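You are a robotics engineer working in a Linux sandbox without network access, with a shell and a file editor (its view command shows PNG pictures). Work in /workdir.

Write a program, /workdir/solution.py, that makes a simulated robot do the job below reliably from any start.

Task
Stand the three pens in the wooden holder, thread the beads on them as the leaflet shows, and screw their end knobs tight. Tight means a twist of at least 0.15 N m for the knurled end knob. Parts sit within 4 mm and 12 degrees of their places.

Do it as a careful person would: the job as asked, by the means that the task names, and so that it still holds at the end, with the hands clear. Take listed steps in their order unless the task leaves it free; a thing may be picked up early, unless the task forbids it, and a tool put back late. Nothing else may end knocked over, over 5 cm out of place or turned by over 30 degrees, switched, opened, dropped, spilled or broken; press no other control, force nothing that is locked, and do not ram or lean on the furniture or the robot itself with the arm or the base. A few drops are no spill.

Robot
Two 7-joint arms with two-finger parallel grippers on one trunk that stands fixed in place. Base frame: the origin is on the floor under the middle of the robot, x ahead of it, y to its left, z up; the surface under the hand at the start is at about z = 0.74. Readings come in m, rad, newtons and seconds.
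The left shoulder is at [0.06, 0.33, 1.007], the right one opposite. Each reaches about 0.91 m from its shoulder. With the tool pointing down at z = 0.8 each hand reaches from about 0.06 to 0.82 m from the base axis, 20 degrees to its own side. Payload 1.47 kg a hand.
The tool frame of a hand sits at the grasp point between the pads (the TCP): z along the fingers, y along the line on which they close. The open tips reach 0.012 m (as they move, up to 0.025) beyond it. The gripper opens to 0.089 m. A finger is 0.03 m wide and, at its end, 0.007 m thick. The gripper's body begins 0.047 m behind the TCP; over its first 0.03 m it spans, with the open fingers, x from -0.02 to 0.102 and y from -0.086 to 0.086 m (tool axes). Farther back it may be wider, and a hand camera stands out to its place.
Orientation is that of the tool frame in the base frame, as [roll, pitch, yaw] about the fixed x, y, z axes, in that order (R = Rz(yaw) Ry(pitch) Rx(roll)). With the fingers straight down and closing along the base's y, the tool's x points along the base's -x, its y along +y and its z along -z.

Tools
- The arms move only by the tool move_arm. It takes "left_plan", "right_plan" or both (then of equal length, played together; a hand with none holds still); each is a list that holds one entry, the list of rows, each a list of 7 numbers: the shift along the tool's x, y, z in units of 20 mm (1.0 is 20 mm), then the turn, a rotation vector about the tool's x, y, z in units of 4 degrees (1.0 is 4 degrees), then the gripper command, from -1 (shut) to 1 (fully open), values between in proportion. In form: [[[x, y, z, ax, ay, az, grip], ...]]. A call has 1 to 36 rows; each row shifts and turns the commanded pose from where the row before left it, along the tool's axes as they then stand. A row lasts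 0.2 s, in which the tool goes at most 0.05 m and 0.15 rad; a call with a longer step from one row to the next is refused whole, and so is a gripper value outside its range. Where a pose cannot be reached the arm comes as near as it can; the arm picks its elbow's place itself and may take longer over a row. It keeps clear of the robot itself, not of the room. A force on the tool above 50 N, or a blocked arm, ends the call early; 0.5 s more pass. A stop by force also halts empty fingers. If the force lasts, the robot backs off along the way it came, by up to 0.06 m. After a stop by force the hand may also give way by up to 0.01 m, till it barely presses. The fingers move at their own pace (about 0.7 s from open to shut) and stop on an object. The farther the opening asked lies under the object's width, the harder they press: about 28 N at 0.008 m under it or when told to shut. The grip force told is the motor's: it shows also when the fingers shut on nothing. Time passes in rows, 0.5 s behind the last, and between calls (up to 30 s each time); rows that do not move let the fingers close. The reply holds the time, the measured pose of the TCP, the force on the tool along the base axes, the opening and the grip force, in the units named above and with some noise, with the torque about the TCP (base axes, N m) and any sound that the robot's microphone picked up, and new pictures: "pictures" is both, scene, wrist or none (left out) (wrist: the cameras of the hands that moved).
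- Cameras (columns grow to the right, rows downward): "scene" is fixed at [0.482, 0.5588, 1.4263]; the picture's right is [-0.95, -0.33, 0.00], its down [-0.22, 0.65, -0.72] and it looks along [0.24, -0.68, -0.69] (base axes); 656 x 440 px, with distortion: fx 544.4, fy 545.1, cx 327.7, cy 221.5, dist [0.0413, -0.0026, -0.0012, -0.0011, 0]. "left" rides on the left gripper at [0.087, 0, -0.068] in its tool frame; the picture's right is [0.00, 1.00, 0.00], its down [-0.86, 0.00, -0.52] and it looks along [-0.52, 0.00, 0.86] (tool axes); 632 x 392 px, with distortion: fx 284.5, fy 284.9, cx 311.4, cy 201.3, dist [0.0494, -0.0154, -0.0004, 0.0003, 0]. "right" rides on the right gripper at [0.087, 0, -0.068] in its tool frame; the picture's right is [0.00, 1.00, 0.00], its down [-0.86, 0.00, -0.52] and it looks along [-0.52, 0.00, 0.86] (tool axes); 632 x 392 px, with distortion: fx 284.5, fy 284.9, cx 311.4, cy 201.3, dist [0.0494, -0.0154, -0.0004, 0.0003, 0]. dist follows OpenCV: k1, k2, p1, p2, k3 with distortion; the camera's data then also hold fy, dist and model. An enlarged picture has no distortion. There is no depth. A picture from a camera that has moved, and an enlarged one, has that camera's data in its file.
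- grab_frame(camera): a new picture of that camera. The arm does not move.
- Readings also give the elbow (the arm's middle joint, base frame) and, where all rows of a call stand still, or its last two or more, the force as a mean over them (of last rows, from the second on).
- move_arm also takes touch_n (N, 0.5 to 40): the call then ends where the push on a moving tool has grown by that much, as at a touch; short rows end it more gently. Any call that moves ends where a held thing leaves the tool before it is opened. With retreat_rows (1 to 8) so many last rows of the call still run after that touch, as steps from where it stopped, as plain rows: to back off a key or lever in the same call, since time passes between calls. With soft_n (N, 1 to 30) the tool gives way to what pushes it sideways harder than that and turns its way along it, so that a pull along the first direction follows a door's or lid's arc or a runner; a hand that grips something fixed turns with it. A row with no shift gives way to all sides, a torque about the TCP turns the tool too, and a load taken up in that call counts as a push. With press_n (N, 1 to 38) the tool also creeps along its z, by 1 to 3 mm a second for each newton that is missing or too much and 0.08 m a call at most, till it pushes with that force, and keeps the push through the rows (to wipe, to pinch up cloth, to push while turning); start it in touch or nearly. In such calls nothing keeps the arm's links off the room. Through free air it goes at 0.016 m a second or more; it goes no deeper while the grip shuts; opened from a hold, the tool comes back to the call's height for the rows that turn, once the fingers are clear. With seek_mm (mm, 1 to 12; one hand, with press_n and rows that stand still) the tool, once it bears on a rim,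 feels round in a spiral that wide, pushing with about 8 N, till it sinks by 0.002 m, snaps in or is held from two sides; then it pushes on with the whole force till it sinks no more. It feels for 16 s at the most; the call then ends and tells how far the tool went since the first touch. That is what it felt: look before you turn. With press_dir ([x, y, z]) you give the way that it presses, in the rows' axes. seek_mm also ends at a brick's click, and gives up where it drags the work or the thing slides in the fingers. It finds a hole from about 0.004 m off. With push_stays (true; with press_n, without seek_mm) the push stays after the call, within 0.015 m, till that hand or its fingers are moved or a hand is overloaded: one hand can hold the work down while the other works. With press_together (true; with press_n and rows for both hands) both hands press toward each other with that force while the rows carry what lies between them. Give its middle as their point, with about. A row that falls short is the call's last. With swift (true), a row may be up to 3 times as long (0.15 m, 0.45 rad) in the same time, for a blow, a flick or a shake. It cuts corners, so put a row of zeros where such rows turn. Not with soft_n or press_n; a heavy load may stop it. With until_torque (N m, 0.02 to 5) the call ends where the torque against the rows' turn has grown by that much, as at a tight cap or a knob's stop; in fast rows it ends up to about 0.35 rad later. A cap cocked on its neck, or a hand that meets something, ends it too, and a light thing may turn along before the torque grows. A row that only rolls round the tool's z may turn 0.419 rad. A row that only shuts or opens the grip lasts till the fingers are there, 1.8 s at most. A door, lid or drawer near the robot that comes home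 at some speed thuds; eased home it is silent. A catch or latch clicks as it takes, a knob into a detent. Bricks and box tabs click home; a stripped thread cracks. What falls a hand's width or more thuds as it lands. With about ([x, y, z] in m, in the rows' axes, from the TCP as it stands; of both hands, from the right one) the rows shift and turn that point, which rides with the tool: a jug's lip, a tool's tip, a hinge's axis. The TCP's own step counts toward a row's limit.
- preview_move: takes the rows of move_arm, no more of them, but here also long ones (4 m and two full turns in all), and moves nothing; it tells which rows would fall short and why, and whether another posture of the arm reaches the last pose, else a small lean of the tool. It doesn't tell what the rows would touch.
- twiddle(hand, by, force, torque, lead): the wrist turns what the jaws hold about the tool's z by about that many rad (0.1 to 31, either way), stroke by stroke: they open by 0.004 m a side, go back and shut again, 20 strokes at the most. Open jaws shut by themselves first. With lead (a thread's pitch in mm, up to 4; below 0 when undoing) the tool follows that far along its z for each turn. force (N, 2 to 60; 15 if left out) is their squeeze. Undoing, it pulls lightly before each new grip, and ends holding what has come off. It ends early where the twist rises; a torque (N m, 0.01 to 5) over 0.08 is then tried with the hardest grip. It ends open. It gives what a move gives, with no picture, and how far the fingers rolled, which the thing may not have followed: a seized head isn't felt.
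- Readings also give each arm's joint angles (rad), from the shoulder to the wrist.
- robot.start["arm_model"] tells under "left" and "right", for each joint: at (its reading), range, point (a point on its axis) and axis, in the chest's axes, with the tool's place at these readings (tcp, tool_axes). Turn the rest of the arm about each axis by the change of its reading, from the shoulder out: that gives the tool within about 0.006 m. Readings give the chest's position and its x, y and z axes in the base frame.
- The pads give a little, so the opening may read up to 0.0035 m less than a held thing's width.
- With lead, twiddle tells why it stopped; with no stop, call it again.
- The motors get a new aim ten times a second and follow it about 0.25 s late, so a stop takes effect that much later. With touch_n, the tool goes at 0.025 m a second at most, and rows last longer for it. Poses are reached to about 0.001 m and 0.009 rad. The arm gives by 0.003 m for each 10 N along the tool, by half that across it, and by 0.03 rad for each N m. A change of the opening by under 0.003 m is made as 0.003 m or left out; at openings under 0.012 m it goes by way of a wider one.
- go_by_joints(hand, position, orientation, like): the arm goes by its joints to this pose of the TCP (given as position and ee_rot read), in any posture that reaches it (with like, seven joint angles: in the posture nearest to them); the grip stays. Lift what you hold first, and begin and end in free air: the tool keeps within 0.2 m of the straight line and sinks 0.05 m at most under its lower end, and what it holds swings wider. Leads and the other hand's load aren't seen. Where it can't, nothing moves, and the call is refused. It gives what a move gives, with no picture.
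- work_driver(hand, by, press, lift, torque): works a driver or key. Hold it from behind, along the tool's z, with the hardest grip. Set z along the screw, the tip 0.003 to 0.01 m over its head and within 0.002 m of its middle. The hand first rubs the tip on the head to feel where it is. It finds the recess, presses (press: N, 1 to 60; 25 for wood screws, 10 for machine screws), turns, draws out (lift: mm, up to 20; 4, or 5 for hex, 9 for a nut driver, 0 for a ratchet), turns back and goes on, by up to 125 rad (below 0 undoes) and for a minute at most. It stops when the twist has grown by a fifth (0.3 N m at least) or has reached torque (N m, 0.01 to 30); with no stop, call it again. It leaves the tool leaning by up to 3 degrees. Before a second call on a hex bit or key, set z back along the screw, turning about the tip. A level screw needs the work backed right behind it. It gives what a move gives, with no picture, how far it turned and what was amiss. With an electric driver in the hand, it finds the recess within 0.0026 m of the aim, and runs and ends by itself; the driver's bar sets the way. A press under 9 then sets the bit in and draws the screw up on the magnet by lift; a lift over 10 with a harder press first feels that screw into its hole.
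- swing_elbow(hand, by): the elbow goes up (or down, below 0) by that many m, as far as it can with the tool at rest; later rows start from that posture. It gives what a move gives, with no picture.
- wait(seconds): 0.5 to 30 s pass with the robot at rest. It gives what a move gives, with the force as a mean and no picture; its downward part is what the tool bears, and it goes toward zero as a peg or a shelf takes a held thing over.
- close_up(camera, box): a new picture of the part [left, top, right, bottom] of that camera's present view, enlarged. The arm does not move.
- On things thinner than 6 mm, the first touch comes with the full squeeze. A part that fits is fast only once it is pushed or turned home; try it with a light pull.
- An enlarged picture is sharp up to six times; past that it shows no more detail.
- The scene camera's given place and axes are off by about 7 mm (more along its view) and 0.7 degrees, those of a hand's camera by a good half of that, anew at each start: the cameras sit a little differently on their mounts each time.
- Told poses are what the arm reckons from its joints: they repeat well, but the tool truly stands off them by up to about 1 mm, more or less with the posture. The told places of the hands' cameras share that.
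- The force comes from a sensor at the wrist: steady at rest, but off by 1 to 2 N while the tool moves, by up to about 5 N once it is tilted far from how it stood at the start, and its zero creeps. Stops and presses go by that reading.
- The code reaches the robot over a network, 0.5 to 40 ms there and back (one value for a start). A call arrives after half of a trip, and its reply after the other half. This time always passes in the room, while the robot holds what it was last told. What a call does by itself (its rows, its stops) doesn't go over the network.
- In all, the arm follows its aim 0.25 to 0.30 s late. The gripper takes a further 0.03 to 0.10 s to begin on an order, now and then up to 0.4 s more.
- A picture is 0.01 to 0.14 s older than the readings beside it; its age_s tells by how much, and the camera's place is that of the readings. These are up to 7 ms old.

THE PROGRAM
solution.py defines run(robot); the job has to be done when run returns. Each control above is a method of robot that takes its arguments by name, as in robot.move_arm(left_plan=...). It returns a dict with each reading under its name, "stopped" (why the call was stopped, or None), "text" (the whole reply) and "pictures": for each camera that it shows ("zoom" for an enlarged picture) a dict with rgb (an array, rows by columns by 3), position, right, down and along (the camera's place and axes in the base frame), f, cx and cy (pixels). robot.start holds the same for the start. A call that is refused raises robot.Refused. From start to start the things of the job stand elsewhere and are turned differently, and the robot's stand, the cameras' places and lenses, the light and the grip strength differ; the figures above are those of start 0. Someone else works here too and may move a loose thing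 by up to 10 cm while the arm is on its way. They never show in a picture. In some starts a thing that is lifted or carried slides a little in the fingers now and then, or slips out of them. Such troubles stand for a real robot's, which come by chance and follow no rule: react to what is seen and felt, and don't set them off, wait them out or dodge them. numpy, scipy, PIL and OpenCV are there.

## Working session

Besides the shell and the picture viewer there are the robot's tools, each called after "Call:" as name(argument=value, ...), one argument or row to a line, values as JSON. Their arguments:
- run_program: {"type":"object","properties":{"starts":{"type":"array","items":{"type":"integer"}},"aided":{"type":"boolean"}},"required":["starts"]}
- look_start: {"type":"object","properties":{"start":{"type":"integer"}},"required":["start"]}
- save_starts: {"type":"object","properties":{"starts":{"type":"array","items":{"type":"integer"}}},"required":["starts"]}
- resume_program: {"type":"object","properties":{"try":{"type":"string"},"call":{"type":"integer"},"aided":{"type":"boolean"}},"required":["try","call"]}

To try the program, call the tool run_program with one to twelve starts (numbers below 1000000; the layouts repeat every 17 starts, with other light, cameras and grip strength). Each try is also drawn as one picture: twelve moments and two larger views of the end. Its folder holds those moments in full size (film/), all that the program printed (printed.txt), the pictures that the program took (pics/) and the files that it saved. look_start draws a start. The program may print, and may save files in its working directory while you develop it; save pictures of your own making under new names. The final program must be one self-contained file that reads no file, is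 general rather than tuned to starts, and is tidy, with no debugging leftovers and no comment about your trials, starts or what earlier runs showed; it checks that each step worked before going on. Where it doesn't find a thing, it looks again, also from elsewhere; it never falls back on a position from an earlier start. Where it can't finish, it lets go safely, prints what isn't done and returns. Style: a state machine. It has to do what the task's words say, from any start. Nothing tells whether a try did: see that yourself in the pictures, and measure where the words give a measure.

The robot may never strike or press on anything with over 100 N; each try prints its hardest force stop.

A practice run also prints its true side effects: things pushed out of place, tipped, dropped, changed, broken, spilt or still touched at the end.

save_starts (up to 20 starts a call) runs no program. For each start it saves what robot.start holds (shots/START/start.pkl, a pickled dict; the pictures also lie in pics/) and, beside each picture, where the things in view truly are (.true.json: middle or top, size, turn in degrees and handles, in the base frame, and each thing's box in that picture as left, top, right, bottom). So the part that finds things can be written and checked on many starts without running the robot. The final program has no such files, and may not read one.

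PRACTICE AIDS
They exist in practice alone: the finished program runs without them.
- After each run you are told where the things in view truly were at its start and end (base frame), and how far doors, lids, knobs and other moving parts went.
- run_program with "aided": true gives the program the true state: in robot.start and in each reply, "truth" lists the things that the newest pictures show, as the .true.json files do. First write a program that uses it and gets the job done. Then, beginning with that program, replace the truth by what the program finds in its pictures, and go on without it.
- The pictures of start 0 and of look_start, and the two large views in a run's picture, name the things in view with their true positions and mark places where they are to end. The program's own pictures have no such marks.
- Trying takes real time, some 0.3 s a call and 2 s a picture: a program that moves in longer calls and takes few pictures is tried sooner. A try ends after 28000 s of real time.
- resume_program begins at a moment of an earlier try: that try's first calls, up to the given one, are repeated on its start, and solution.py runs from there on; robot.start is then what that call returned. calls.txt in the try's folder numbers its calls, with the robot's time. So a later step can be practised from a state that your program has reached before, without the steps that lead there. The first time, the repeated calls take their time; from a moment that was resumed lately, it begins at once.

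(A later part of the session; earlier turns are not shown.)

```bash
cd /workdir && cat dev/p5_hand.py dev/p6_bench.py
```

```text
# ------------------------------------------------------------------ a hand

FULL_OPENING = 0.0889
FINGERTIP = 0.024       # how far the nearly shut fingers reach past the TCP
MAX_ROWS = 36
ARM_LENGTH = 0.649      # shoulder to wrist, stretched
WRIST_BACK = 0.247      # from the TCP back to the wrist, along the tool
WRIST_ASIDE = 0.076     # and across the tool
CAMERA_BLOCK = (0.0, 0.104, -1, 0.028, -0.1, -0.047)
BODY_BLOCK = (-0.055, 0.055, -1, 0.055, -0.26, -0.083)


class Trouble(Exception):
    """A step did not go as planned; the state machine looks again and starts it anew."""


class Hand:
    """One arm with its gripper and camera."""

    def __init__(self, robot, name):
        self.robot, self.name = robot, name
        self.side = 1 if name == 'left' else -1
        start = robot.start
        chest = Pose(start['chest position'], np.transpose(start['chest axes']))
        self.shoulder = chest(start['arm_model'][name]['point'][0])
        self.reading = start
        self.aim = self.pose
        self.opening = FULL_OPENING
        self.held = None                # pose of the held thing in the tool's axes
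        self.unsure = False             # it has slid so that this pose is not known
        self.fix = Pose([0, 0, 0])
        self.blank = View(start['pictures'][name])
        self.table = self.blank.table
        self.mount_samples = []
        self.view_of(start['pictures'][name])

    # readings

    def read(self, what):
        return self.reading[f'{self.name}_{what}']

    @property
    def pose(self):
        return Pose(self.read('position'), Rotation.from_euler('xyz', self.read('ee_rot')).as_matrix())

    @property
    def width(self):
        return self.read('grip_width')

    @property
    def holding(self):
        return self.opening == 0 and self.width > 8 * MM

    def call(self, control, **arguments):
        try:
            self.reading = getattr(self.robot, control)(**arguments)
        except self.robot.Refused as refusal:
            raise Trouble(f'{control} was refused: {refusal}')
        return self.reading['stopped']

    # camera

    @property
    def mount(self):
        return CAMERA_MOUNT.nudged(np.median(self.mount_samples, 0))

    def view_of(self, picture):
        if len(self.mount_samples) < 25:
            seen = (self.pose * CAMERA_MOUNT).inverse() * View(picture).told
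            self.mount_samples.append(np.r_[seen.p, rotvec(seen.R)])
        return View(picture, self.fix, self.mount, self.table, self.width)

    def look(self, point=None, span=None):
        """A picture; with `point`, enlarged so that it is about `span` high around that point."""
        if point is None:
            return self.view_of(self.robot.grab_frame(camera=self.name)['pictures'][self.name])
        local = (self.pose * self.mount * self.fix).local(point)
        size = self.blank.size
        zoom = np.clip(size[1] * max(local[2], 0.02) / (self.blank.focal[1] * span), 1.05, 6)
        half = np.round(size / zoom / 2)
        middle = np.clip(np.round(self.blank.pixels(local)), half, size - half)
        box = [int(v) for v in np.r_[middle - half, middle + half]]
        return self.view_of(self.robot.close_up(camera=self.name, box=box)['pictures']['zoom'])

    def viewpoint(self, point, azimuth, distance, right=0.0, down=-0.3, pitch=0.0):
        """A tool pose in reach that shows `point` at that distance and that place in the picture."""
        for more in np.arange(0, 56, 5) * DEG:
            axes = tool_axes(azimuth, pitch + more)
            pose = Pose(point - axes @ CAMERA_MOUNT(np.array([right, down, 1.0]) * distance), axes)
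            if self.can_reach(pose):
                return pose
        return None

    # reach

    def stretch(self, pose):
        """The length of arm that this pose needs."""
        to_shoulder = pose.local(self.shoulder) + [0, 0, WRIST_BACK]
        return float(np.hypot(to_shoulder[2], norm(to_shoulder[:2]) - WRIST_ASIDE))

    def outward(self, point):
        return bearing(point - self.shoulder)

    def twist(self, pose):
        """How far the camera's side is turned from the way that the arm points."""
        return wrap(bearing(np.cross(pose.R[:, 1], -UP)) - self.outward(pose([0, 0, -WRIST_BACK / 2])))

    def azimuth(self, pose):
        """The camera's side, counted so that the last joint never passes its end."""
        return self.outward(pose([0, 0, -WRIST_BACK / 2])) + self.twist(pose)

    def can_reach(self, pose, spare=8 * MM):
        return 0.24 < self.stretch(pose) < ARM_LENGTH - spare and abs(self.twist(pose)) < 140 * DEG

    def raised(self, pose, z):
        """The pose at that height or above, drawn in as far as the arm's length asks."""
        if pose.p[2] >= z:
            return pose
        pose = Pose(at_height(pose.p, z), pose.R)
        while self.stretch(pose) > ARM_LENGTH - 3 * MM:
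            pose = pose.shifted(-2 * MM * heading(self.outward(pose([0, 0, -WRIST_BACK]))))
        return pose

    def clearance(self, pose, points, opening=None):
        """The least distance between the hand at that pose and the points (x, y, z, radius)."""
        half = (self.opening if opening is None else opening) / 2
        blocks = [(-FINGER_HALF_WIDTH, FINGER_HALF_WIDTH, half + inner, half + outer, low, high)
                  for inner, outer, low, high in FINGER_BLOCKS]
        blocks += [(-0.022, 0.022, -1, half + 0.045, -0.085, -0.047), CAMERA_BLOCK, BODY_BLOCK]
        if self.holding:
            blocks.append((-0.012, 0.012, -1, 0.012, 0.0, 0.03))
        local = pose.local(points[:, :3])[:, None]
        local[..., 1] = np.abs(local[..., 1])
        blocks = np.array(blocks)
        outside = np.maximum(np.maximum(blocks[:, ::2] - local, local - blocks[:, 1::2]), 0)
        return float((np.linalg.norm(outside, axis=-1) - points[:, 3:]).min())

    # motion

    def path(self, stops, step):
        """Poses from the present aim through the stops, one for each row."""
        poses = [self.aim]
        for end in stops:
            start = poses[-1]
            a0, a1 = self.azimuth(start), self.azimuth(end)
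            lean0, lean1 = turn(-UP * a0) @ start.R, turn(-UP * a1) @ end.R
            lean = rotvec(lean0.T @ lean1)
            count = max(1, int(np.ceil(max(norm(end.p - start.p) / step, np.hypot(a1 - a0, norm(lean)) / 0.12))))
            poses += [Pose(start.p + t * (end.p - start.p), turn(UP * (a0 + t * (a1 - a0))) @ lean0 @ turn(t * lean))
                      for t in np.arange(1, count + 1) / count]
        return poses

    def send(self, steps, **options):
        grip = float(np.clip(2 * self.opening / FULL_OPENING - 1, -1, 1))
        rows = [[float(v) for v in np.r_[step.p / 0.02, rotvec(step.R) / (4 * DEG), grip]] for step in steps]
        return self.call('move_arm', **{f'{self.name}_plan': [rows]}, **options)

    def move(self, *stops, step=0.03, settle=1, **options):
        """Go through the poses; gives the reason if the move was stopped on the way."""
        poses = self.path(stops, step)
        poses += poses[-1:] * settle
        for first in range(0, len(poses) - 1, MAX_ROWS):
            batch = poses[first:first + MAX_ROWS + 1]
            stopped = self.send([a.inverse() * b for a, b in zip(batch, batch[1:])], **options)
            error = batch[-1].inverse() * self.pose
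            astray = 'press_n' not in options and (norm(error.p) > 6 * MM or norm(rotvec(error.R)) > 3 * DEG)
            if stopped or astray:
                self.aim = self.pose
                return stopped or 'the pose is out of reach'
            self.aim = batch[-1]
        if 'press_n' in options:
            self.aim = self.pose
        elif 'touch_n' not in options:
            self.aim = self.aim.nudged(0.3 * np.r_[error.p, rotvec(error.R)])
        return None

    def go(self, *stops, **options):
        """A move that has to arrive."""
        stopped = self.move(*stops, **options)
        if stopped:
            raise Trouble(f'{self.name} arm: {stopped}')

    def roll(self, angle, step=0.4, **options):
        """Turn about the tool's own axis, clockwise from behind; gives the turn and why it ended early."""
        before = self.azimuth(self.aim)
        count = min(int(np.ceil(abs(angle) / step)), MAX_ROWS)
        stopped = self.send([upright([0, 0, 0], angle / count)] * count, **options)
        self.aim = self.pose if stopped else self.aim * upright([0, 0, 0], angle)
        return before - self.azimuth(self.aim), stopped

    def lift_elbow(self, limit=0.43):
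        """Swing the elbow back up once it has strayed out to the side or in to the trunk."""
        if not 0.12 < self.read('elbow')[1] * self.side < limit:
            was = self.read('elbow')  #DBG
            self.call('swing_elbow', hand=self.name, by=0.15)
            print('   elbow', self.name, was, self.read('elbow'), (self.pose.p - self.aim.p) / MM)  #DBG
            self.aim = self.pose

    def grip(self, opening):
        self.opening = opening
        self.send([Pose([0, 0, 0])])

    def back_off(self, distance):
        self.go(self.aim * Pose([0, 0, -distance]), step=0.012)

    def rise(self, z):
        self.go(self.raised(self.aim, z), step=0.012)


# ------------------------------------------------------------------ the leaflet

BEAD_LAYERS = ((ROUND, 'round', ('white', 'orange', 'green')),
               (FLOWER, 'flower', ('red', 'white', 'yellow')),
               (ROUND, 'round', ('yellow', 'blue', 'pink')))
ROD_TOP = PEN_SEATED + PEN_LENGTH
STACK_FOOT = PEN_SEATED + COLLAR_TOP


class Part:
    """One step of the leaflet: what goes into or onto which hole. A pen has no shape or layer."""

    def __init__(self, name, colour, hole, shape=None, layer=None):
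        self.name, self.colour, self.hole, self.shape, self.layer = name, colour, hole, shape, layer
        self.pose = None            # where it was last seen lying
        self.view = None            # and the picture of that
        self.near = None            # where to look for it first
        self.blocked = []           # azimuths at which the fingers met something beside it
        self.misses = 0             # how often it has missed its rod
        self.turned = 0.0           # how far a knob has been run down
        self.placed = False
        self.done = False

    @property
    def seat(self):
        """The height of a threaded part's middle."""
        return STACK_FOOT + (self.layer + 0.5) * PART_HEIGHT


def leaflet_steps():
    pens = list(zip(HOLES, PEN_COLOURS))
    parts = [Part(f'{colour} pen', colour, hole) for hole, colour in pens]
    for layer, (shape, kind, colours) in enumerate(BEAD_LAYERS):
        parts += [Part(f'{colour} {kind} bead', colour, hole, shape, layer) for hole, colour in zip(HOLES, colours)]
    return parts + [Part(f'knob of the {colour} pen', 'grey', hole, KNOB, 3) for hole, colour in pens]


# ------------------------------------------------------------------ the bench

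WORK_SPOT = upright([0.415, 0.02, HOLDER_TOP], 16 * DEG)
LOW_TRAVEL = TABLE + 0.065
GRIP_DEPTH = 18 * MM        # how far past the TCP a bead's or knob's middle is held
OVERHEAD = 0.062            # with the hand this far back, its camera looks almost straight down on a thing
PLAY = 5 * MM               # between an open finger and the thing


class Bench:
    """What the robot knows of the table, and how its hands look at it and get about on it."""

    def __init__(self, robot):
        self.left, self.right = self.hands = Hand(robot, 'left'), Hand(robot, 'right')
        self.hand = self.left
        self.parts = leaflet_steps()
        self.holder = None
        self.holder_lost = False

    def other(self, hand):
        return self.left if hand is self.right else self.right

    @property
    def row(self):
        """The direction of the holder's row of holes, away from the robot."""
        return wrap(bearing(self.holder.R[:, 0]), np.pi)

    def on_axis(self, part, z):
        return at_height(self.holder(HOLES[part.hole]), z)

    # ---- getting about

    def obstacles(self):
        """Points (x, y, z, radius) that cover the holder and what stands in it."""
        grid = np.mgrid[-85:86:10, -37.5:38:12.5, -30:1:15].reshape(3, -1).T * MM
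        points = [np.c_[self.holder(grid), np.zeros(len(grid))]]
        for part in self.parts:
            if part.placed and part.shape:
                points.append([[*self.on_axis(part, part.seat), part.shape.radius]])
            elif part.placed:
                points.append([[*self.on_axis(part, z), 8 * MM if z < STACK_FOOT - 5 * MM else 3 * MM]
                               for z in np.arange(HOLDER_TOP, ROD_TOP, 5 * MM)])
        return np.vstack(points)

    def use(self, hand):
        """Let that hand work, with the other one out of its way."""
        self.park(self.other(hand))
        self.hand = hand

    def park(self, hand):
        spot = Pose([0.46, 0.34 * hand.side, 0.96], tool_axes(-25 * DEG * hand.side, 10 * DEG))
        if norm(hand.aim.p - spot.p) > 0.02:
            self.travel(hand, spot)

    def travel(self, hand, target, floor=LOW_TRAVEL):
        """Go to the pose by the lowest way that keeps clear of the holder and the pens."""
        if target is None:
            raise Trouble('the place is out of reach')
        hand.lift_elbow()
        obstacles = self.obstacles() if self.holder else None
        for z in np.arange(floor, 0.98, 0.015):
            stops = hand.raised(hand.aim, z), hand.raised(target, z), target
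            if obstacles is None:
                break
            gaps = [hand.clearance(pose, obstacles) for pose in hand.path(stops, 0.012)]
            if min(gaps) >= min(gaps[0], gaps[-1], 0.022) - MM:
                break
        hand.go(*stops)

    def come_sideways(self, hand, point, azimuth):
        """Go to the point with the fingers down, then raise them halfway towards the azimuth.

        Turning first and raising afterwards leaves the wrist above the hand, clear of the table.
        """
        self.travel(hand, Pose(point, tool_axes(azimuth)))
        hand.lift_elbow(0.38)
        hand.go(Pose(point, tool_axes(azimuth, 45 * DEG)))

    def clear_spot(self, hand, wanted, size, shifts):
        """The pose nearest to the wanted one at which a patch of that size is bare table."""
        aside = 0.5 * hand.side if hand.held else 0.0
        self.travel(hand, hand.viewpoint(at_height(wanted.p, TABLE), 0.0, 0.34, aside, -0.22, 10 * DEG))
        plan = Plan(hand.look(), TABLE, wanted.p - 0.22, wanted.p + 0.22, 2 * MM)
        busy = plan.edges() | ~plan.seen
        holder = plan.covered(np.vstack([holder_corners(self.holder, 0.02, z) for z in (0, -HOLDER_SIZE[2])]))
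        busy = busy & ~holder if wanted is WORK_SPOT else busy | holder
        room = cv2.distanceTransform((~busy).astype(np.uint8), cv2.DIST_L2, 3) * plan.step
        patch = np.mgrid[-0.5:0.5:21j, -0.5:0.5:11j, 0:1].reshape(3, -1).T * [*size[:2], 0]
< truncated lines 337-344 >
...     raise Trouble('there is no bare place on the table')
        return wanted.shifted(best)

    # ---- the holder

    def calibrate_on_holder(self, hand, azimuth):
        """Look at the holes from several sides to learn how the camera sits; gives the pictures."""
        hand.opening = 0.02
        views = []
        for turned, distance, right in ((0, 0.28, 0), (0, 0.17, 0.6), (0, 0.17, -0.6), (-80, 0.16, 0), (80, 0.16, 0)):
            pose = hand.viewpoint(self.holder.p, azimuth + turned * DEG, distance, right)
            if pose:
                self.travel(hand, pose)
                views.append(hand.look(self.holder.p, 0.14))
        found = calibrate(views, self.holder)
        print('   calibration', hand.name, len(views), found and (found[0].p / MM, rotvec(found[0].R) / DEG, found[1].p, round(found[2] / MM, 2)))  #DBG
        if found is None or found[2] > 0.5 * MM:
            raise Trouble('the holes of the holder were not seen well')
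        hand.fix, holder, _ = found
        self.holder = upright(at_height(holder.p, HOLDER_TOP), bearing(holder.R[:, 0]))
        for view in views:
            view.pose = view.told * hand.fix
        return views

    def accept_holder(self, holder):
        """Take the new pose, keeping which end is which; gives how far the holder has moved."""
        before = self.holder or holder
        if holder.R[:, 0] @ before.R[:, 0] < 0:
            holder = holder * upright([0, 0, 0], np.pi)
        self.holder = holder
        return np.abs(holder_corners(holder) - holder_corners(before)).max()

    def track_holder(self, hand, allowed=8 * MM):
        """Bring the holder's pose up to date from where the hand is."""
        view = hand.look()
        holder = fit_holder(view, self.holder)
        if holder is None:
            rough = spot_holder(view)
            holder = rough and fit_holder(view, rough, 15 * MM)
        if holder is None:
            self.holder_lost = True
            raise Trouble('the holder is not where it was')
        moved = self.accept_holder(holder)
        if moved > 1.5 * MM: print('   holder moved', round(moved / MM, 1))  #DBG
        if moved > allowed:
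            raise Trouble('the holder was moved')

    def holder_is_handy(self):
        off = np.abs(self.holder.p - WORK_SPOT.p)
        return off[0] < 0.05 and off[1] < 0.1 and abs(self.row - bearing(WORK_SPOT.R[:, 0])) < 8 * DEG

    def plan_carry(self, spot):
        """The easiest hand, grip (in the holder's axes) and end pose to bring the holder to the spot."""
        plans = []
        for hand, end, pitch, back, flip in itertools.product(
                self.hands, (0, np.pi), np.arange(0, 46, 15) * DEG, (0, 0.02, 0.04), (0, np.pi)):
            grip = Pose(-back * heading(end) - 7 * MM * UP, tool_axes(end, pitch))
            goal = spot * upright([0, 0, 0], flip)
            poses = [self.holder * grip, goal * grip]
            if all(hand.can_reach(pose.shifted(UP * lift)) for pose in poses for lift in (0, 0.06)):
                twists = [abs(hand.twist(pose)) for pose in poses]
                cost = pitch + 25 * back + 5 * hand.stretch(poses[0]) + 0.15 * sum(np.square(twists))
                plans.append((cost, hand, grip, goal))
        if not plans:
            raise Trouble('the holder is out of reach')
        return min(plans, key=lambda plan: plan[0])[1:]

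    # ---- finding parts

    def lookouts(self, part):
        """Hands and the points to look at: where the part should be, its tray, then the whole table."""
        hand = self.right if part.shape in (ROUND, FLOWER) else self.left
        if part.near is not None:
            yield self.left if part.near[1] > 0.05 else self.right if part.near[1] < -0.05 else hand, part.near
        for x, y in ((0.7, 0.22), (0.42, 0.14), (0.68, 0.0), (0.5, 0.0), (0.55, 0.38), (0.8, 0.2)):
            for who in (hand, self.other(hand)):
                yield who, np.array([x, y * who.side, TABLE])

    def note_place(self, part):
        """Remember where the part lies, as the place to look first for it and for those of its tray."""
        part.near = part.pose.p if part.shape else part.pose([0, 0, 0.07])
        for other in self.parts:
            if other.near is None and other.shape is KNOB:
                if not part.shape and other.hole == part.hole:
                    other.near = part.pose([0, 0, -0.035])
            elif other.near is None and bool(other.shape) == bool(part.shape):
                other.near = part.near

    def hidden_by_pens(self, view, point):
        """Whether the picture shows a standing pen or its beads in front of that point."""
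        ray = unit(point - view.eye)
        tops = self.obstacles()
        tops = tops[tops[:, 3] > 0]
        return bool(np.any(np.linalg.norm(np.cross(tops[:, :3] - view.eye, ray), axis=1) < tops[:, 3] + 2 * MM))

    def see_pen(self, hand, part):
        wide = hand.look()
        for middle, yaw in pen_spots(wide, part.colour):
            if self.hidden_by_pens(wide, middle):
                continue
            view = hand.look(middle, 0.19)
            starts = [lying_pen(view.on_level(view.project(middle), z), yaw + half)
                      for half in (0, np.pi) for z in (PEN_ON_RAILS, TABLE + 7 * MM)]
            fit = max((fit_lying_pen(view, start) for start in starts), key=lambda fit: fit.share)
            print('   candidate', middle, fit.pose.p, fit.pose.axis, rounded(fit.support))  #DBG
            if (fit.support.get('barrel', 0) > 0.5 and fit.support.get('rod', 0) > 0.3
                    and pen_colour(view, fit.pose) == part.colour):
                return fit.pose, view
        return None, None

    def knob_spots(self, hand, around):
        for x, y in ((0, 0), (-0.07, -0.12), (-0.07, 0.12), (0.07, -0.12), (0.07, 0.12)):
            view = hand.look(around + [x, y, 0], 0.15)
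            for orientations in (KNOB.standing(), KNOB.toppled()):
                yield from ((view, spot) for spot in outline_spots(view, KNOB, orientations)[:3])

    def see_turned(self, hand, part, around):
        if part.shape is KNOB:
            spots = self.knob_spots(hand, around)
        else:
            wide = hand.look()
            spots = ((wide, spot) for spot in colour_spots(wide, part.colour))
        tried = []
        for source, spot in spots:
            if self.hidden_by_pens(source, spot) or any(norm(spot - old) < 5 * MM for old in tried):
                continue
            tried.append(spot)
            view = hand.look(spot, 0.08)
            pose = identify(view, part.shape, spot)
            if pose and (part.shape is KNOB or colour_at(view, pose.p) == part.colour):
                return pose, view
        return None, None

    # ---- planning grasps

    def pen_grasp(self, hand, pen, backwards=False):
        """The tool pose on a lying pen, or None. It leans so that the wrist is high once the pen is upright."""
        on_rails = pen([0, 0, 0.05])[2] > PEN_ON_RAILS - 4 * MM
        along, depth, most = (55 * MM, 15 * MM, 12) if on_rails else (66 * MM, 20 * MM, 2)
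        way = -pen.axis if backwards else pen.axis
        obstacles = self.obstacles()
        for lean in np.arange(most, -2, -1) * DEG:
            axes = tool_axes(bearing(way), np.arcsin(way[2]) - lean)
            grasp = Pose(pen([0, 0, along]) - axes[:, 2] * depth, axes)
            if hand.can_reach(grasp, 3 * MM) and hand.clearance(grasp, obstacles, 0.026) > 2 * MM:
                return grasp
        return None

    def turned_grasp(self, hand, part):
        """The best tool pose on a bead or knob, or None. A toppled one is taken by the fingers' corners."""
        pose, radius = part.pose, part.shape.radius
        usual = hand.outward(pose.p) / 2
        if pose.axis[2] > 0.9:
            azimuths = bearing(pose.R[:, 0]) + (18 + np.arange(10) * 36) * DEG
            azimuths = azimuths if part.shape.petals else usual + np.arange(24) * 15 * DEG
            ways = itertools.product(azimuths, (0.0, 9 * MM, -9 * MM), np.array([0, 10, -10, 20]) * DEG)
        elif pose.axis[2] < -0.9:
            ways = itertools.product(usual + np.arange(12) * 30 * DEG, [-10 * MM], [0.0])
        else:
            ends = (1, -1) if part.shape is not KNOB and pose.axis[2] < 0.35 else (1,)
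            ways = [(bearing(end * pose.axis), -10 * MM, 0.0) for end in ends]
        plan = Plan(part.view, pose.p[2], pose.p - 0.04, pose.p + 0.04)
        busy = plan.edges() & ~plan.covered(pose(1.25 * part.shape.surface[::23]))
        ends = np.array([[x, side * (radius + PLAY + y), FINGERTIP] for x in np.linspace(-16, 16, 17) * MM
                         for y in np.linspace(-1, 9, 6) * MM for side in (1, -1)])
        floor = pose(part.shape.surface)[:, 2].min() + 2 * MM
        obstacles, best = self.obstacles(), (np.inf, None)
        for azimuth, aside, pitch in ways:
            axes = tool_axes(azimuth, pitch)
            grasp = Pose(pose.p - axes @ [aside, 0, GRIP_DEPTH], axes)
            lift = max(0.0, floor - grasp(ends)[:, 2].min())
            grasp = grasp * Pose([0, 0, -lift])
            cost = (0.25 * abs(wrap(azimuth - usual)) + 60 * abs(aside) + 4 * abs(pitch)
                    + 5 * plan.at(busy, grasp(ends)).mean()
                    + 2 * sum(abs(wrap(azimuth - old, np.pi)) < 25 * DEG for old in part.blocked))
            if (cost < best[0] and lift < 4 * MM and hand.can_reach(grasp)
                    and hand.clearance(grasp, obstacles, 2 * (radius + PLAY)) > 2 * MM):
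                best = cost, grasp
        return best[1]

    def grasp_for(self, hand, part):
        if part.shape:
            return self.turned_grasp(hand, part)
        return self.pen_grasp(hand, part.pose) or self.pen_grasp(hand, part.pose, backwards=True)

    # ---- measuring

    def refit_pen(self, hand, part):
        fit = fit_lying_pen(hand.look(part.pose([0, 0, 0.065]), 0.15), part.pose)
        print('   pen', (fit.pose.p - part.pose.p) / MM, rounded(fit.support))  #DBG
        if fit.support.get('barrel', 0) < 0.5:
            raise Trouble(f'the {part.name} is not where it was')
        part.pose = fit.pose

    def refit_turned(self, hand, part, earlier=None):
        """Bring a lying part's pose up to date, with an earlier picture for its height; gives the picture."""
        view = hand.look(part.pose.p, 0.04)
        standing = part.pose.axis[2] > 0.9
        fit = fit_resting(view, part.shape, part.pose.p, [part.pose.R], 4 * MM if earlier else 8 * MM)
        if earlier:
            fit = Fit([earlier, view], part.shape, fit.pose,
                      spread(2, 2, 2, 0.2 if standing else 5, 5 if part.shape.petals else 0.01), behind_fingers,
                      reaches=(12, 7, 4, 3, 2))
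        print('   part', (fit.pose.p - part.pose.p) / MM, fit.pose.p / MM, rounded(fit.support))  #DBG
        if fit.share < 0.45:
            raise Trouble(f'the {part.name} is not where it was')
        part.pose = upright(fit.pose.p, bearing(fit.pose.R[:, 0])) if standing else fit.pose
        return view

    def measure_pen(self, hand, part):
        """Bring up to date how the pen lies in the fingers."""
        view = hand.look()
        was = view.tool * hand.held
        starts = [search(view, pen_outline, was.nudged([0, 0, 0, 0, 0, spin]), spread(3, 0.5, 6, 0.01, 0.01),
                         12 * MM, behind_fingers)[0] for spin in (0.0, 30 * DEG)]
        unsure = [2 * MM, MM, 5 * MM, 0.5 * DEG, 5 * DEG, 2 * DEG]
        fit = Fit([view], pen_outline, starts[hand.width < 12.4 * MM], unsure, behind_fingers, reaches=(10, 7, 4, 3, 2))
        d = was.inverse() * fit.pose  #DBG
        print('   held pen', d.p / MM, rotvec(d.R) / DEG, rounded(fit.support), hand.width)  #DBG
        if fit.share < 0.4 or not hand.holding:
            hand.unsure = True
            raise Trouble(f'the {part.name} has slid in the fingers')
        hand.held = view.tool.inverse() * fit.pose

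    def measure_turned(self, hand, part):
        """Bring up to date how the bead or knob sits in the fingers."""
        view = hand.look(hand.pose(hand.held.p), 0.04)
        was = view.tool * hand.held
        fits = []
        for tilt in np.array([0, 12, -12, 25, -25]) * DEG:
            start = Pose(was.p, turn(tilt * view.tool.R[:, 1]) @ was.R)
            pose, _ = search(view, part.shape, start, spread(2, 2, 3, 0.01, 0.01), 8 * MM, behind_fingers)
            fits.append(Fit([view], part.shape, pose, spread(1.5, 1.5, 3, 4, 5 if part.shape.petals else 0.01),
                            behind_fingers))
            if fits[-1].share > 0.72:
                break
        fit = max(fits, key=lambda fit: fit.share)
        held = view.tool.inverse() * fit.pose
        print('   held', held.p / MM, hand.held.p / MM, held.axis, [round(f.share, 2) for f in fits], hand.width)  #DBG
        if fit.share < 0.4 or not hand.holding:
            hand.unsure = True
            raise Trouble(f'the {part.name} has slid in the fingers')
        # One picture tells the direction well and the distance poorly, so the least slide is assumed.
        ray = unit(held.p - view.tool.local(view.eye))
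        slid = (held.p - hand.held.p) * [1, 0, 1]
        doubt = 1 / (1 + (0.3 + norm(np.cross(slid, ray)) / MM) ** 2)
        tilted = angle_between(held.axis, hand.held.axis) > 3.5 * DEG
        hand.held = Pose(held.p - doubt * (slid @ ray) * ray, held.R if tilted else hand.held.R)

    def see_rod(self, hand, part):
        """Where the top of the part's rod is."""
        guess = upright(self.on_axis(part, ROD_TOP))
        view = hand.look(guess.p, 0.03)

        def outline(eye):
            return rod_outline(eye, min(ROD_TOP - part.seat + PART_HEIGHT / 2, 15 * MM))

        pose, _ = search(view, outline, guess, spread(3, 3, 0.01, 0.01, 0.01), 5 * MM)
        fit = Fit([view], outline, pose, spread(1, 1, 0.1, 1, 0.01), reaches=(4, 3, 2))
        print('   rod', (fit.pose.p - guess.p) / MM, rounded(fit.support))  #DBG
        if fit.share < 0.4:
            raise Trouble('the rod is not in sight')
        return fit.pose.p

    def see_standing(self, hand, part):
        """The pose of the pen that stands in the part's hole, or None."""
        pen = Pose(self.on_axis(part, PEN_SEATED), self.holder.R)
        fit = fit_standing_pen(hand.look(pen([0, 0, 0.085]), 0.13), pen)
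        print('   standing', (fit.pose.p - pen.p) / MM, fit.pose.axis, rounded(fit.support))  #DBG
        return fit.pose if fit.support.get('barrel', 0) > 0.45 and abs(fit.pose.p[2] - PEN_SEATED) < 8 * MM else None

    def see_threaded(self, hand, part):
        """The pose of the bead or knob on its rod, or None."""
        seat = self.on_axis(part, part.seat)
        fit = fit_resting(hand.look(seat, 0.045), part.shape, seat, part.shape.standing(), 6 * MM)
        print('   threaded', (fit.pose.p - seat) / MM, rounded(fit.support))  #DBG
        return fit.pose if fit.share > 0.5 and norm(fit.pose.p - seat) < 8 * MM else None
```

```bash
cd /workdir && cat dev/p7_job.py
```

```text
# ------------------------------------------------------------------ the job

TOUCH = 4.0                 # N
THREAD_PITCH = 0.5 * MM
THREAD_TRAVEL = 3 * MM      # from where a knob's thread takes to where it meets the beads
SNUG = 0.05                 # N m
TIGHT = 0.22                # N m, with a margin over the 0.15 that is asked
SWING = 150 * DEG           # how far the wrist turns to each side
BARREL_GRIP = HOLDER_TOP + 0.03
NUDGES = np.array([[0, 0, 0], [0, 0, 0], [1, 0, 0], [-1, 0, 0], [0, 1, 0], [0, -1, 0]]) * 1.3 * MM
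MOST_TROUBLES = 9           # for one step


class Job(Bench):
    """The state machine. Each state is a method that gives the next state or raises Trouble."""

    def __init__(self, robot):
        super().__init__(robot)
        self.part = None
        self.ready = False          # the holder is at the work spot and both cameras are calibrated
        self.troubles = 0

    def run(self, state=None):
        state = state or self.survey
        while state:
            try:
                state = state()
            except Trouble as trouble:
                print(f'Trouble: {trouble}.')
                self.troubles += 1
                state = self.recover if self.troubles <= MOST_TROUBLES else self.give_up

    # ---- the holder

    def survey(self):
        """Look over the table and learn its colour in each camera."""
        for hand in self.hands:
            hand.opening = 0.02
            hand.go(Pose([0.44, 0.22 * hand.side, 1.0], tool_axes(-hand.side * 90 * DEG)),
                    Pose([0.54, 0.2 * hand.side, 0.99], tool_axes(0, 25 * DEG)))
            view = hand.look()
            patch = np.mgrid[0.36:0.5:0.01, -0.3:0.3:0.01, TABLE:1].reshape(3, -1).T
            hand.table = np.median(view.colours(patch[~behind_fingers(view, patch)]), 0)
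        return self.find_holder

    def find_holder(self):
        for x, pitch in ((0.58, 31), (0.42, 15), (0.6, 45)):
            for hand in (self.right, self.left):
                self.use(hand)
                self.travel(hand, Pose([x, 0.08 * hand.side, 0.99], tool_axes(0, pitch * DEG)), 0.95)
                holder = spot_holder(hand.look())
                if holder:
                    self.accept_holder(holder)
                    self.holder_lost = False
                    if self.ready:
                        self.track_holder(hand, np.inf)
                    return self.next_part if self.ready else self.fetch_holder
        raise Trouble('the holder is not in sight')

    def fetch_holder(self):
        """Set the holder down near the robot, where both hands reach it from above and from the side."""
        if self.holder_is_handy():
            return self.calibrate
        spot = self.clear_spot(self.hand, WORK_SPOT, HOLDER_SIZE,
                               (np.arange(-15, 11, 5) * MM, np.arange(-70, 71, 10) * MM))
        hand, grip, goal = self.plan_carry(spot)
        self.use(hand)
        self.calibrate_on_holder(hand, hand.outward(self.holder.p))
        hand.opening = FULL_OPENING
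        self.travel(hand, (self.holder * grip).shifted(UP * 0.055))
        self.track_holder(hand)
        hand.go((self.holder * grip).shifted(UP * 0.035))
        hand.go(self.holder * grip, step=0.005, touch_n=8)
        hand.grip(0)
        if abs(hand.width - HOLDER_SIZE[1]) > 4 * MM:
            raise Trouble('the holder is not in the fingers')
        lift = UP * 0.03
        between = Pose(0.3 * self.holder.p + 0.7 * goal.p, self.holder.R)
        hand.go(hand.aim.shifted(lift), step=0.006)
        hand.go((between * grip).shifted(lift), (goal * grip).shifted(lift), step=0.02)
        hand.move((goal * grip).shifted(-3 * MM * UP), step=0.004, touch_n=TOUCH + 2)
        hand.grip(FULL_OPENING)
        hand.rise(HOLDER_TOP + 0.06)
        self.holder = goal
        self.track_holder(hand, np.inf)
        if not self.holder_is_handy():
            raise Trouble('the holder has not come to the work spot')
        return self.calibrate

    def calibrate(self):
        """Calibrate both cameras at the work spot and tell the holder's front by its lettering."""
        ink = {1: 0.0, -1: 0.0}
        for hand in (self.hand, self.other(self.hand)):
            self.use(hand)
            for view in self.calibrate_on_holder(hand, self.row):
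                aside = self.holder.local(view.eye)[1]
                if abs(aside) > 0.08:
                    side = int(np.sign(aside))
                    ink[side] = max(ink[side], lettering(view, self.holder, side))
        print('   ink', ink)  #DBG
        if max(ink.values()) < 1.5 * min(ink.values()):
            raise Trouble('the lettering of the holder was not seen')
        if ink[1] > ink[-1]:
            self.holder = self.holder * upright([0, 0, 0], np.pi)
        # The pens go in from the near end on, so that the hand never passes one that stands.
        self.parts[:3] = sorted(self.parts[:3], key=lambda pen: self.on_axis(pen, TABLE)[0])
        self.ready, self.troubles = True, 0
        return self.next_part

    # ---- fetching a part

    def next_part(self):
        part = next((part for part in self.parts if not part.done), None)
        if part is not self.part:
            self.part, self.troubles = part, 0
        if part is None:
            return self.finish
        if not self.parts[0].placed and not self.holder_is_handy():
            self.ready = False
            return self.fetch_holder
        if self.hand.held:
            return self.after_pick()
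        return self.check_part if part.placed else self.find_part

    def find_part(self):
        part = self.part
        for hand, point in self.lookouts(part):
            pitch = np.interp(point[0], (0.5, 0.7), (5, 20)) * DEG
            pose = hand.viewpoint(at_height(point, TABLE), hand.outward(point) / 2, 0.30, down=-0.2, pitch=pitch)
            if pose is None:
                continue
            self.use(hand)
            hand.opening = 0.02
            self.travel(hand, pose)
            part.pose, part.view = self.see_turned(hand, part, point) if part.shape else self.see_pen(hand, part)
            if part.pose:
                if part.shape in (ROUND, FLOWER) and part.pose.axis[2] < 0:
                    part.pose = part.pose * Pose([0, 0, 0], turn([np.pi, 0, 0]))
                self.note_place(part)
                for taker in (hand, self.other(hand)) if part.shape else self.hands:
                    if self.grasp_for(taker, part):
                        self.use(taker)
                        return self.pick_turned if part.shape else self.pick_pen
                raise Trouble(f'the {part.name} cannot be reached')
        raise Trouble(f'the {part.name} is not in sight')

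    def pick_pen(self):
        hand, part = self.hand, self.part
        hand.opening = 0.026
        self.travel(hand, hand.raised(self.grasp_for(hand, part), part.pose.p[2] + 0.04))
        self.refit_pen(hand, part)
        grasp = self.grasp_for(hand, part)
        if grasp is None:
            raise Trouble(f'the {part.name} cannot be reached')
        hand.go(grasp.shifted(UP * 0.02))
        hand.go(grasp, step=0.004, touch_n=TOUCH + 2)
        self.refit_pen(hand, part)
        hand.grip(0)
        if not 10.5 * MM < hand.width < 15 * MM:
            raise Trouble(f'the {part.name} is not in the fingers')
        held = hand.pose.inverse() * part.pose
        hand.held = Pose(held.p * [1, 0, 1], frame_along(held.axis * [1, 0, 1], [0, 0, -1]))
        hand.rise(LOW_TRAVEL + 0.01)
        return self.after_pick()

    def pick_turned(self):
        hand, part = self.hand, self.part
        hand.opening = 2 * (part.shape.radius + PLAY)
        grip = self.turned_grasp(hand, part).shifted(-part.pose.p)
        azimuth, obstacles = hand.azimuth(grip.shifted(part.pose.p)), self.obstacles()
        print('   grasp', hand.name, round(azimuth / DEG), grip.local([0, 0, 0]) / MM, grip.axis)  #DBG
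        overheads = [grip.shifted(part.pose.p - OVERHEAD * heading(azimuth) + UP * z) for z in (0.035, 0.09, 0.17)]
        self.travel(hand, next((pose for pose in overheads
                                if hand.can_reach(pose) and hand.clearance(pose, obstacles) > 0.01), None))
        overhead = self.refit_turned(hand, part)
        self.travel(hand, grip.shifted(part.pose.p + UP * 0.024), TABLE + 0.05)
        self.refit_turned(hand, part, overhead)
        grasp = grip.shifted(part.pose.p)
        hand.go(grasp.shifted(UP * 0.017), settle=0)
        if hand.move(grasp, step=0.004, touch_n=TOUCH) and hand.pose.p[2] > grasp.p[2] + 1.5 * MM:
            part.blocked.append(azimuth)
            raise Trouble(f'the fingers met something beside the {part.name}')
        hand.grip(0)
        if abs(hand.width - 2 * part.shape.radius + MM) > 3.5 * MM:
            raise Trouble(f'the {part.name} is not in the fingers')
        held = hand.pose.inverse() * part.pose
        if part.shape is not KNOB and held.axis[0] < -0.8:
            held = held * Pose([0, 0, 0], turn([np.pi, 0, 0]))
        hand.held, part.blocked = Pose(held.p * [1, 0, 1], held.R), []
        hand.rise(LOW_TRAVEL)
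        return self.after_pick()

    def after_pick(self):
        """The state that suits the way in which the hand holds the part."""
        hand, part = self.hand, self.part
        axis = hand.held.axis
        if hand.unsure:
            return self.lay_down
        if part.shape is None:
            return self.stand_pen if hand is self.left and axis[0] > 0.9 and -0.45 < axis[2] < 0.06 else self.lay_down
        if axis[2] > -0.88:
            return self.lay_down
        return self.start_knob if part.shape is KNOB else self.thread_bead

    def lay_down(self):
        """Set the held part on the bare table, a bead or knob as upright as can be, to take it anew."""
        hand, part = self.hand, self.part
        self.troubles += 1
        if part.shape:
            shifts = np.arange(-20, 61, 10) * MM, np.arange(0, 101, 10) * MM * hand.side
            wanted = upright([0.37, self.holder.p[1] + 0.13 * hand.side, TABLE])
            spot = self.clear_spot(hand, wanted, [0.05, 0.05], shifts)
            tilt = np.arctan2(hand.held.axis[0], -hand.held.axis[2])
            pitch = np.clip(tilt + 2 * np.pi * (tilt < -2), -12 * DEG, 63 * DEG)
            azimuth = -100 * DEG * hand.side if pitch > 25 * DEG else 0.0
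            axes = tool_axes(azimuth, pitch)
            if pitch > 25 * DEG:
                self.come_sideways(hand, at_height(spot.p, 0.88), azimuth)
            corners = hand.held(part.shape.surface[::7])
        else:
            shifts = np.arange(-20, 61, 10) * MM, np.arange(0, 81, 10) * MM
            spot = self.clear_spot(hand, upright([0.39, self.holder.p[1] + 0.18, TABLE], 60 * DEG), [0.16, 0.05], shifts)
            way = np.sign(hand.held.axis[0])
            azimuth = 60 * DEG if way > 0 else -120 * DEG if hand is self.left else 180 * DEG
            axes = tool_axes(azimuth, np.clip(np.arcsin(way * hand.held.axis[2]), -0.25, 0.25))
            corners = hand.held(np.vstack([hexagon(12 * MM, z) for z in BARREL] + [[0, 0, 0], [0, 0, PEN_LENGTH]]))
        corners = np.vstack([corners, [[x, 0, FINGERTIP + MM] for x in (-0.015, 0.015)]]) @ axes.T
        down = Pose(spot.p - at_height(axes @ [hand.held.p[0] * bool(part.shape), 0, GRIP_DEPTH], corners[:, 2].min()), axes)
        self.travel(hand, down.shifted(UP * 0.02))
        hand.move(down.shifted(-MM * UP), step=0.003, touch_n=TOUCH)
        hand.grip(hand.width + 2 * PLAY)
        hand.held, hand.unsure, part.near = None, False, spot.p
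        hand.go(hand.aim.shifted(UP * 0.03), step=0.006)
        self.withdraw(hand)
        return self.find_part if self.troubles <= MOST_TROUBLES else self.give_up

    # ---- pens

    def seated_pen_pose(self, hand):
        """The tool pose with the held pen home in its hole, the hand coming from its own side."""
        tip = self.on_axis(self.part, PEN_SEATED)
        poses = [upright(tip, self.row + k * 60 * DEG) * hand.held.inverse() for k in range(6)]
        return min(poses, key=lambda pose: abs(wrap(bearing(pose.axis) + 115 * DEG)))

    def beside_hole(self, part):
        """Where the left hand waits, and from where it looks, when it works on that hole."""
        azimuth = self.row - 120 * DEG
        return self.on_axis(part, 0.87) - 0.115 * heading(azimuth) + [0.05, 0, 0], azimuth

    def stand_pen(self):
        hand, part = self.hand, self.part
        depth = HOLDER_TOP - PEN_SEATED
        waiting, azimuth = self.beside_hole(part)
        self.come_sideways(hand, waiting, azimuth)
        self.track_holder(hand)
        hand.go(Pose(waiting, self.seated_pen_pose(hand).R))
        self.measure_pen(hand, part)
        if self.after_pick() != self.stand_pen:
            return self.lay_down
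        hand.go(self.seated_pen_pose(hand).shifted(UP * (depth + 0.018)))
        self.measure_pen(hand, part)
        hole = self.holder * Pose(HOLES[part.hole])
        fit = Fit([hand.look(hole.p, 0.06)], hole_outline, hole, spread(2, 2, 0.1, 0.01, 1), behind_fingers)
        print('   hole', (fit.pose.p - hole.p) / MM, round(fit.share, 2), fit.count, hand.read('joint angles'))  #DBG
        if fit.count > 8 and fit.share < 0.3:
            raise Trouble('the hole is not under the pen')
        seated = self.seated_pen_pose(hand).shifted(NUDGES[part.misses % len(NUDGES)])
        # A hand that lies nearly level stays clear of the table and lets the pen slide the last bit.
        short = np.clip(TABLE + 0.028 - seated([BODY_BLOCK[0], 0, BODY_BLOCK[5]])[2], 0, 0.014)
        hand.go(seated.shifted(UP * (depth + 0.003)), step=0.01)
        part.placed = True
        stopped = hand.move(seated.shifted(UP * short), step=0.003, touch_n=TOUCH + 2)
        print('   seated', stopped and stopped[:20], round(short / MM), (hand.pose.p - seated.p) / MM, hand.read('contact_force'))  #DBG
        if hand.pose.p[2] - seated.p[2] > 0.018:
            part.misses += 1
            raise Trouble(f'the {part.name} does not go into its hole')
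        hand.grip(0.03)
        hand.held = None
        hand.back_off(0.05)
        hand.go(Pose(waiting, seated.R), Pose(waiting, tool_axes(azimuth, 45 * DEG)))
        return self.check_part

    # ---- beads and knobs

    def over_rod(self, hand, rod, gap):
        """The tool pose that holds the part upright, with its foot that far above the rod's top."""
        axes = tool_axes(self.row)
        axis = axes @ hand.held.axis
        axes = turn(unit(np.cross(axis, UP)) * angle_between(axis, UP)) @ axes
        return Pose(rod + UP * (gap + PART_HEIGHT / 2) - axes @ hand.held.p, axes)

    def bring_over_rod(self, hand, part):
        """Bring the held part just over its rod; gives the rod's top."""
        self.travel(hand, self.over_rod(hand, self.on_axis(part, ROD_TOP) - OVERHEAD * heading(self.row), 0.028))
        self.track_holder(hand)
        rod = self.see_rod(hand, part) + NUDGES[part.misses % len(NUDGES)]
        self.measure_turned(hand, part)
        if self.after_pick() == self.lay_down:
            raise Trouble(f'the {part.name} has tipped in the fingers')
        hand.go(self.over_rod(hand, rod, 0.02), self.over_rod(hand, rod, 0.008), step=0.015)
        self.measure_turned(hand, part)
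        hand.go(self.over_rod(hand, rod, 0.003), step=0.005)
        print('   miss', (hand.pose.p - self.over_rod(hand, rod, 0).p) / MM)  #DBG
        part.placed = True
        return rod

    def thread_bead(self):
        hand, part = self.hand, self.part
        rod = self.bring_over_rod(hand, part)
        if hand.move(self.over_rod(hand, rod, -7 * MM), step=0.002, settle=0, touch_n=TOUCH):
            part.misses += 1
            raise Trouble(f'the {part.name} does not go onto the rod')
        home = self.over_rod(hand, self.on_axis(part, ROD_TOP), part.seat - PART_HEIGHT / 2 - ROD_TOP + MM)
        hand.move(home, step=0.005, touch_n=TOUCH + 2)
        print('   home', (hand.pose.p - home.p) / MM, hand.read('contact_force'))  #DBG
        hand.grip(2 * (part.shape.radius + PLAY))
        hand.held = None
        hand.rise(ROD_TOP + FINGERTIP + 0.025)
        return self.check_part

    def start_knob(self):
        """Put the knob on the rod's end and turn it till its thread has taken."""
        hand, part = self.hand, self.part
        rod = self.bring_over_rod(hand, part)
        hand.move(self.over_rod(hand, rod, -6 * MM), step=0.001, settle=0, touch_n=3)
        depth = self.over_rod(hand, rod, 0).p[2] - hand.pose.p[2]
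        print('   depth', round(depth / MM, 2), (hand.pose.p - self.over_rod(hand, rod, 0).p) / MM)  #DBG
        if depth < 1.2 * MM or not hand.holding:
            part.misses += 1
            raise Trouble('the knob does not go onto the rod')
        start = hand.aim.shifted(-0.5 * MM * UP)
        axis = upright(start(hand.held.p))
        part.turned = min(np.pi, hand.twist(start) + 130 * DEG)
        hand.go(*[axis * upright([0, 0, 0], -angle) * axis.inverse() * start
                  for angle in np.linspace(0, part.turned, 8)[1:]])
        hand.grip(2 * (KNOB.radius + PLAY))
        hand.held = None
        hand.rise(ROD_TOP + FINGERTIP + 0.025)
        return self.check_part

    def on_knob(self, hand, knob, twist):
        return Pose(knob + UP * (GRIP_DEPTH - MM), tool_axes(hand.outward(knob) + twist))

    def take_knob(self, hand, pose):
        hand.go(pose, step=0.004, touch_n=TOUCH + 2)
        hand.grip(0)
        if abs(hand.width - 2 * KNOB.radius) > 2 * MM:
            raise Trouble('the knob is not between the fingers')

    def run_down(self):
        """Turn the knob stroke by stroke till it meets the beads."""
        hand, part = self.hand, self.part
        whole = 2 * np.pi * THREAD_TRAVEL / THREAD_PITCH
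        hand.opening = 2 * (KNOB.radius + PLAY)
        self.travel(hand, self.on_knob(hand, self.on_axis(part, part.seat + 0.025), 0.0))
        while part.turned < 1.7 * whole:
            knob = self.on_axis(part, part.seat + THREAD_TRAVEL * max(0.0, 1 - part.turned / whole))
            hand.roll(hand.twist(hand.aim) - SWING)
            self.take_knob(hand, self.on_knob(hand, knob, SWING))
            turned, stopped = hand.roll(2 * SWING, 0.4 if part.turned + 2 * SWING < whole - 3 else 0.15, until_torque=SNUG)
            part.turned += turned
            print('   stroke', round(part.turned, 1), stopped and stopped[:70], hand.read('ft_torque'), hand.read('contact_force'))  #DBG
            hand.grip(2 * (KNOB.radius + PLAY))
            if stopped:
                hand.rise(ROD_TOP + FINGERTIP + 0.025)
                return self.tighten_knob
        part.turned = 0.0
        raise Trouble('the knob does not run down')

    def tighten_knob(self):
        """The right hand holds the barrel by its flats while the left one twists the knob tight."""
        turner, keeper, part = self.left, self.right, self.part
        self.use(keeper)
        azimuth = self.row + 90 * DEG
        waiting = self.on_axis(part, 0.88) - 0.13 * heading(azimuth)
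        keeper.opening = 0.028
        self.come_sideways(keeper, waiting, azimuth)
        self.track_holder(keeper)
        axes = tool_axes(azimuth, 82 * DEG)
        grip = Pose(-axes[:, 2] * 0.015, axes)
        keeper.go(Pose(waiting, axes), grip.shifted(self.on_axis(part, BARREL_GRIP) - 0.04 * axes[:, 2]))
        keeper.go(grip.shifted(self.on_axis(part, BARREL_GRIP)), step=0.005, touch_n=TOUCH + 2)
        keeper.grip(0)
        print('   keeper', keeper.width, keeper.read('contact_force'), keeper.read('joint angles'), keeper.read('elbow'))  #DBG
        if not 10 * MM < keeper.width < 15 * MM:
            raise Trouble('the pen is not between the fingers')
        self.hand = turner
        turner.opening = 2 * (KNOB.radius + PLAY)
        twist = 140 * DEG
        self.travel(turner, self.on_knob(turner, self.on_axis(part, part.seat + 0.03), twist), 0.94)
        knob = self.see_threaded(turner, part)
        if knob is None:
            raise Trouble('the knob is not on its pen')
        view_ray = knob.p - (turner.pose * turner.mount * turner.fix).p
        knob = knob.p + view_ray * (part.seat - knob.p[2]) / view_ray[2]
        for _ in range(5):
            self.take_knob(turner, self.on_knob(turner, knob, twist))
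            slack = turner.read('ft_torque')[2]
            turned, stopped = turner.roll(120 * DEG, 0.06, until_torque=TIGHT)
            torque = turner.read('ft_torque')[2] - slack
            print('   tighten', round(turned, 2), stopped and stopped[:70], round(torque, 3), turner.read('ft_torque'), keeper.read('ft_torque'), turner.read('contact_force'), keeper.width)  #DBG
            turner.grip(2 * (KNOB.radius + PLAY))
            if stopped and 'torque' in stopped or torque > 0.85 * TIGHT:
                part.done = True
                break
            turner.roll(-turned)
        turner.rise(ROD_TOP + FINGERTIP + 0.05)
        self.park(turner)
        self.withdraw(keeper)
        if not part.done:
            raise Trouble('the knob does not come tight')
        return self.next_part

    # ---- checks, troubles and the end

    def check_part(self):
        """See whether the part is where the leaflet has it."""
        part = self.part
        if part.shape:
            hand = self.hand
            self.use(hand)
            above = self.on_axis(part, ROD_TOP + FINGERTIP + 0.025)
            if norm(hand.aim.p - above) > 0.012:
                self.travel(hand, Pose(above, tool_axes(self.row)))
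            part.placed = self.see_threaded(hand, part) is not None
        else:
            hand = self.left
            self.use(hand)
            waiting, azimuth = self.beside_hole(part)
            if norm(hand.aim.p - waiting) > 0.012:
                self.come_sideways(hand, waiting, azimuth)
            self.track_holder(hand)
            part.placed = self.see_standing(hand, part) is not None
            self.withdraw(hand)
        if not part.placed:
            part.near, part.turned = self.on_axis(part, TABLE), 0.0
            raise Trouble(f'the {part.name} is not in its place')
        if part.shape is KNOB:
            return self.run_down
        part.done = True
        return self.next_part

    def withdraw(self, hand):
        """Bring the hand out of whatever it was doing, into free air with the fingers down."""
        if hand.opening == 0 and not hand.held:
            if hand.width > 0.05:
                hand.move(hand.aim.shifted(-0.04 * UP), step=0.004, touch_n=TOUCH + 2)
            hand.grip(min(max(hand.width + 2.4 * PLAY, 0.028), FULL_OPENING))
        if hand.aim.axis[2] > -0.8:
            if hand.held:
                hand.go(hand.aim.shifted(UP * max(0.0, 0.865 - hand.aim.p[2])), step=0.008)
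            if self.holder and norm((hand.aim.p - self.holder.p)[:2]) < 0.11:
                hand.back_off(0.07)
            hand.rise(0.88)
            hand.go(Pose(hand.aim.p, tool_axes(hand.azimuth(hand.aim))))
        elif self.holder and hand.clearance(hand.aim, self.obstacles()) < 0.02:
            hand.rise(ROD_TOP + FINGERTIP + 0.03)
        else:
            hand.rise(LOW_TRAVEL + 0.01)

    def recover(self):
        """Take stock after a trouble: keep what is still held, get clear, and go on from what is seen."""
        hand = self.hand
        if hand.held and hand.holding:
            self.part.placed = False
        elif hand.held:
            self.part.near = hand.pose(hand.held.p if self.part.shape else [0, 0, 0])
            hand.held, hand.unsure = None, False
        for each in self.hands:
            self.withdraw(each)
        if not self.ready or self.holder_lost:
            return self.find_holder
        return self.next_part

    def give_up(self):
        """Set down what is held and leave the rest as it is."""
        for hand in self.hands:
            try:
                if hand.held and hand.holding:
                    self.withdraw(hand)
                    self.travel(hand, Pose([0.38, 0.2 * hand.side, LOW_TRAVEL], tool_axes(0.0)))
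                    hand.move(hand.aim.shifted((TABLE + FINGERTIP - LOW_TRAVEL) * UP), step=0.003, touch_n=TOUCH)
                hand.held = None
                self.withdraw(hand)
            except Trouble as trouble:
                print(f'Trouble: {trouble}.')
        return self.finish

    def finish(self):
        for hand in self.hands:
            try:
                self.park(hand)
            except Trouble as trouble:
                print(f'Trouble: {trouble}.')
        left_over = [part.name for part in self.parts if not part.done]
        print('Not done: ' + ', '.join(left_over) + '.' if left_over else 'All three pens are done.')
        return None


def run(robot):
    Job(robot).run()
```

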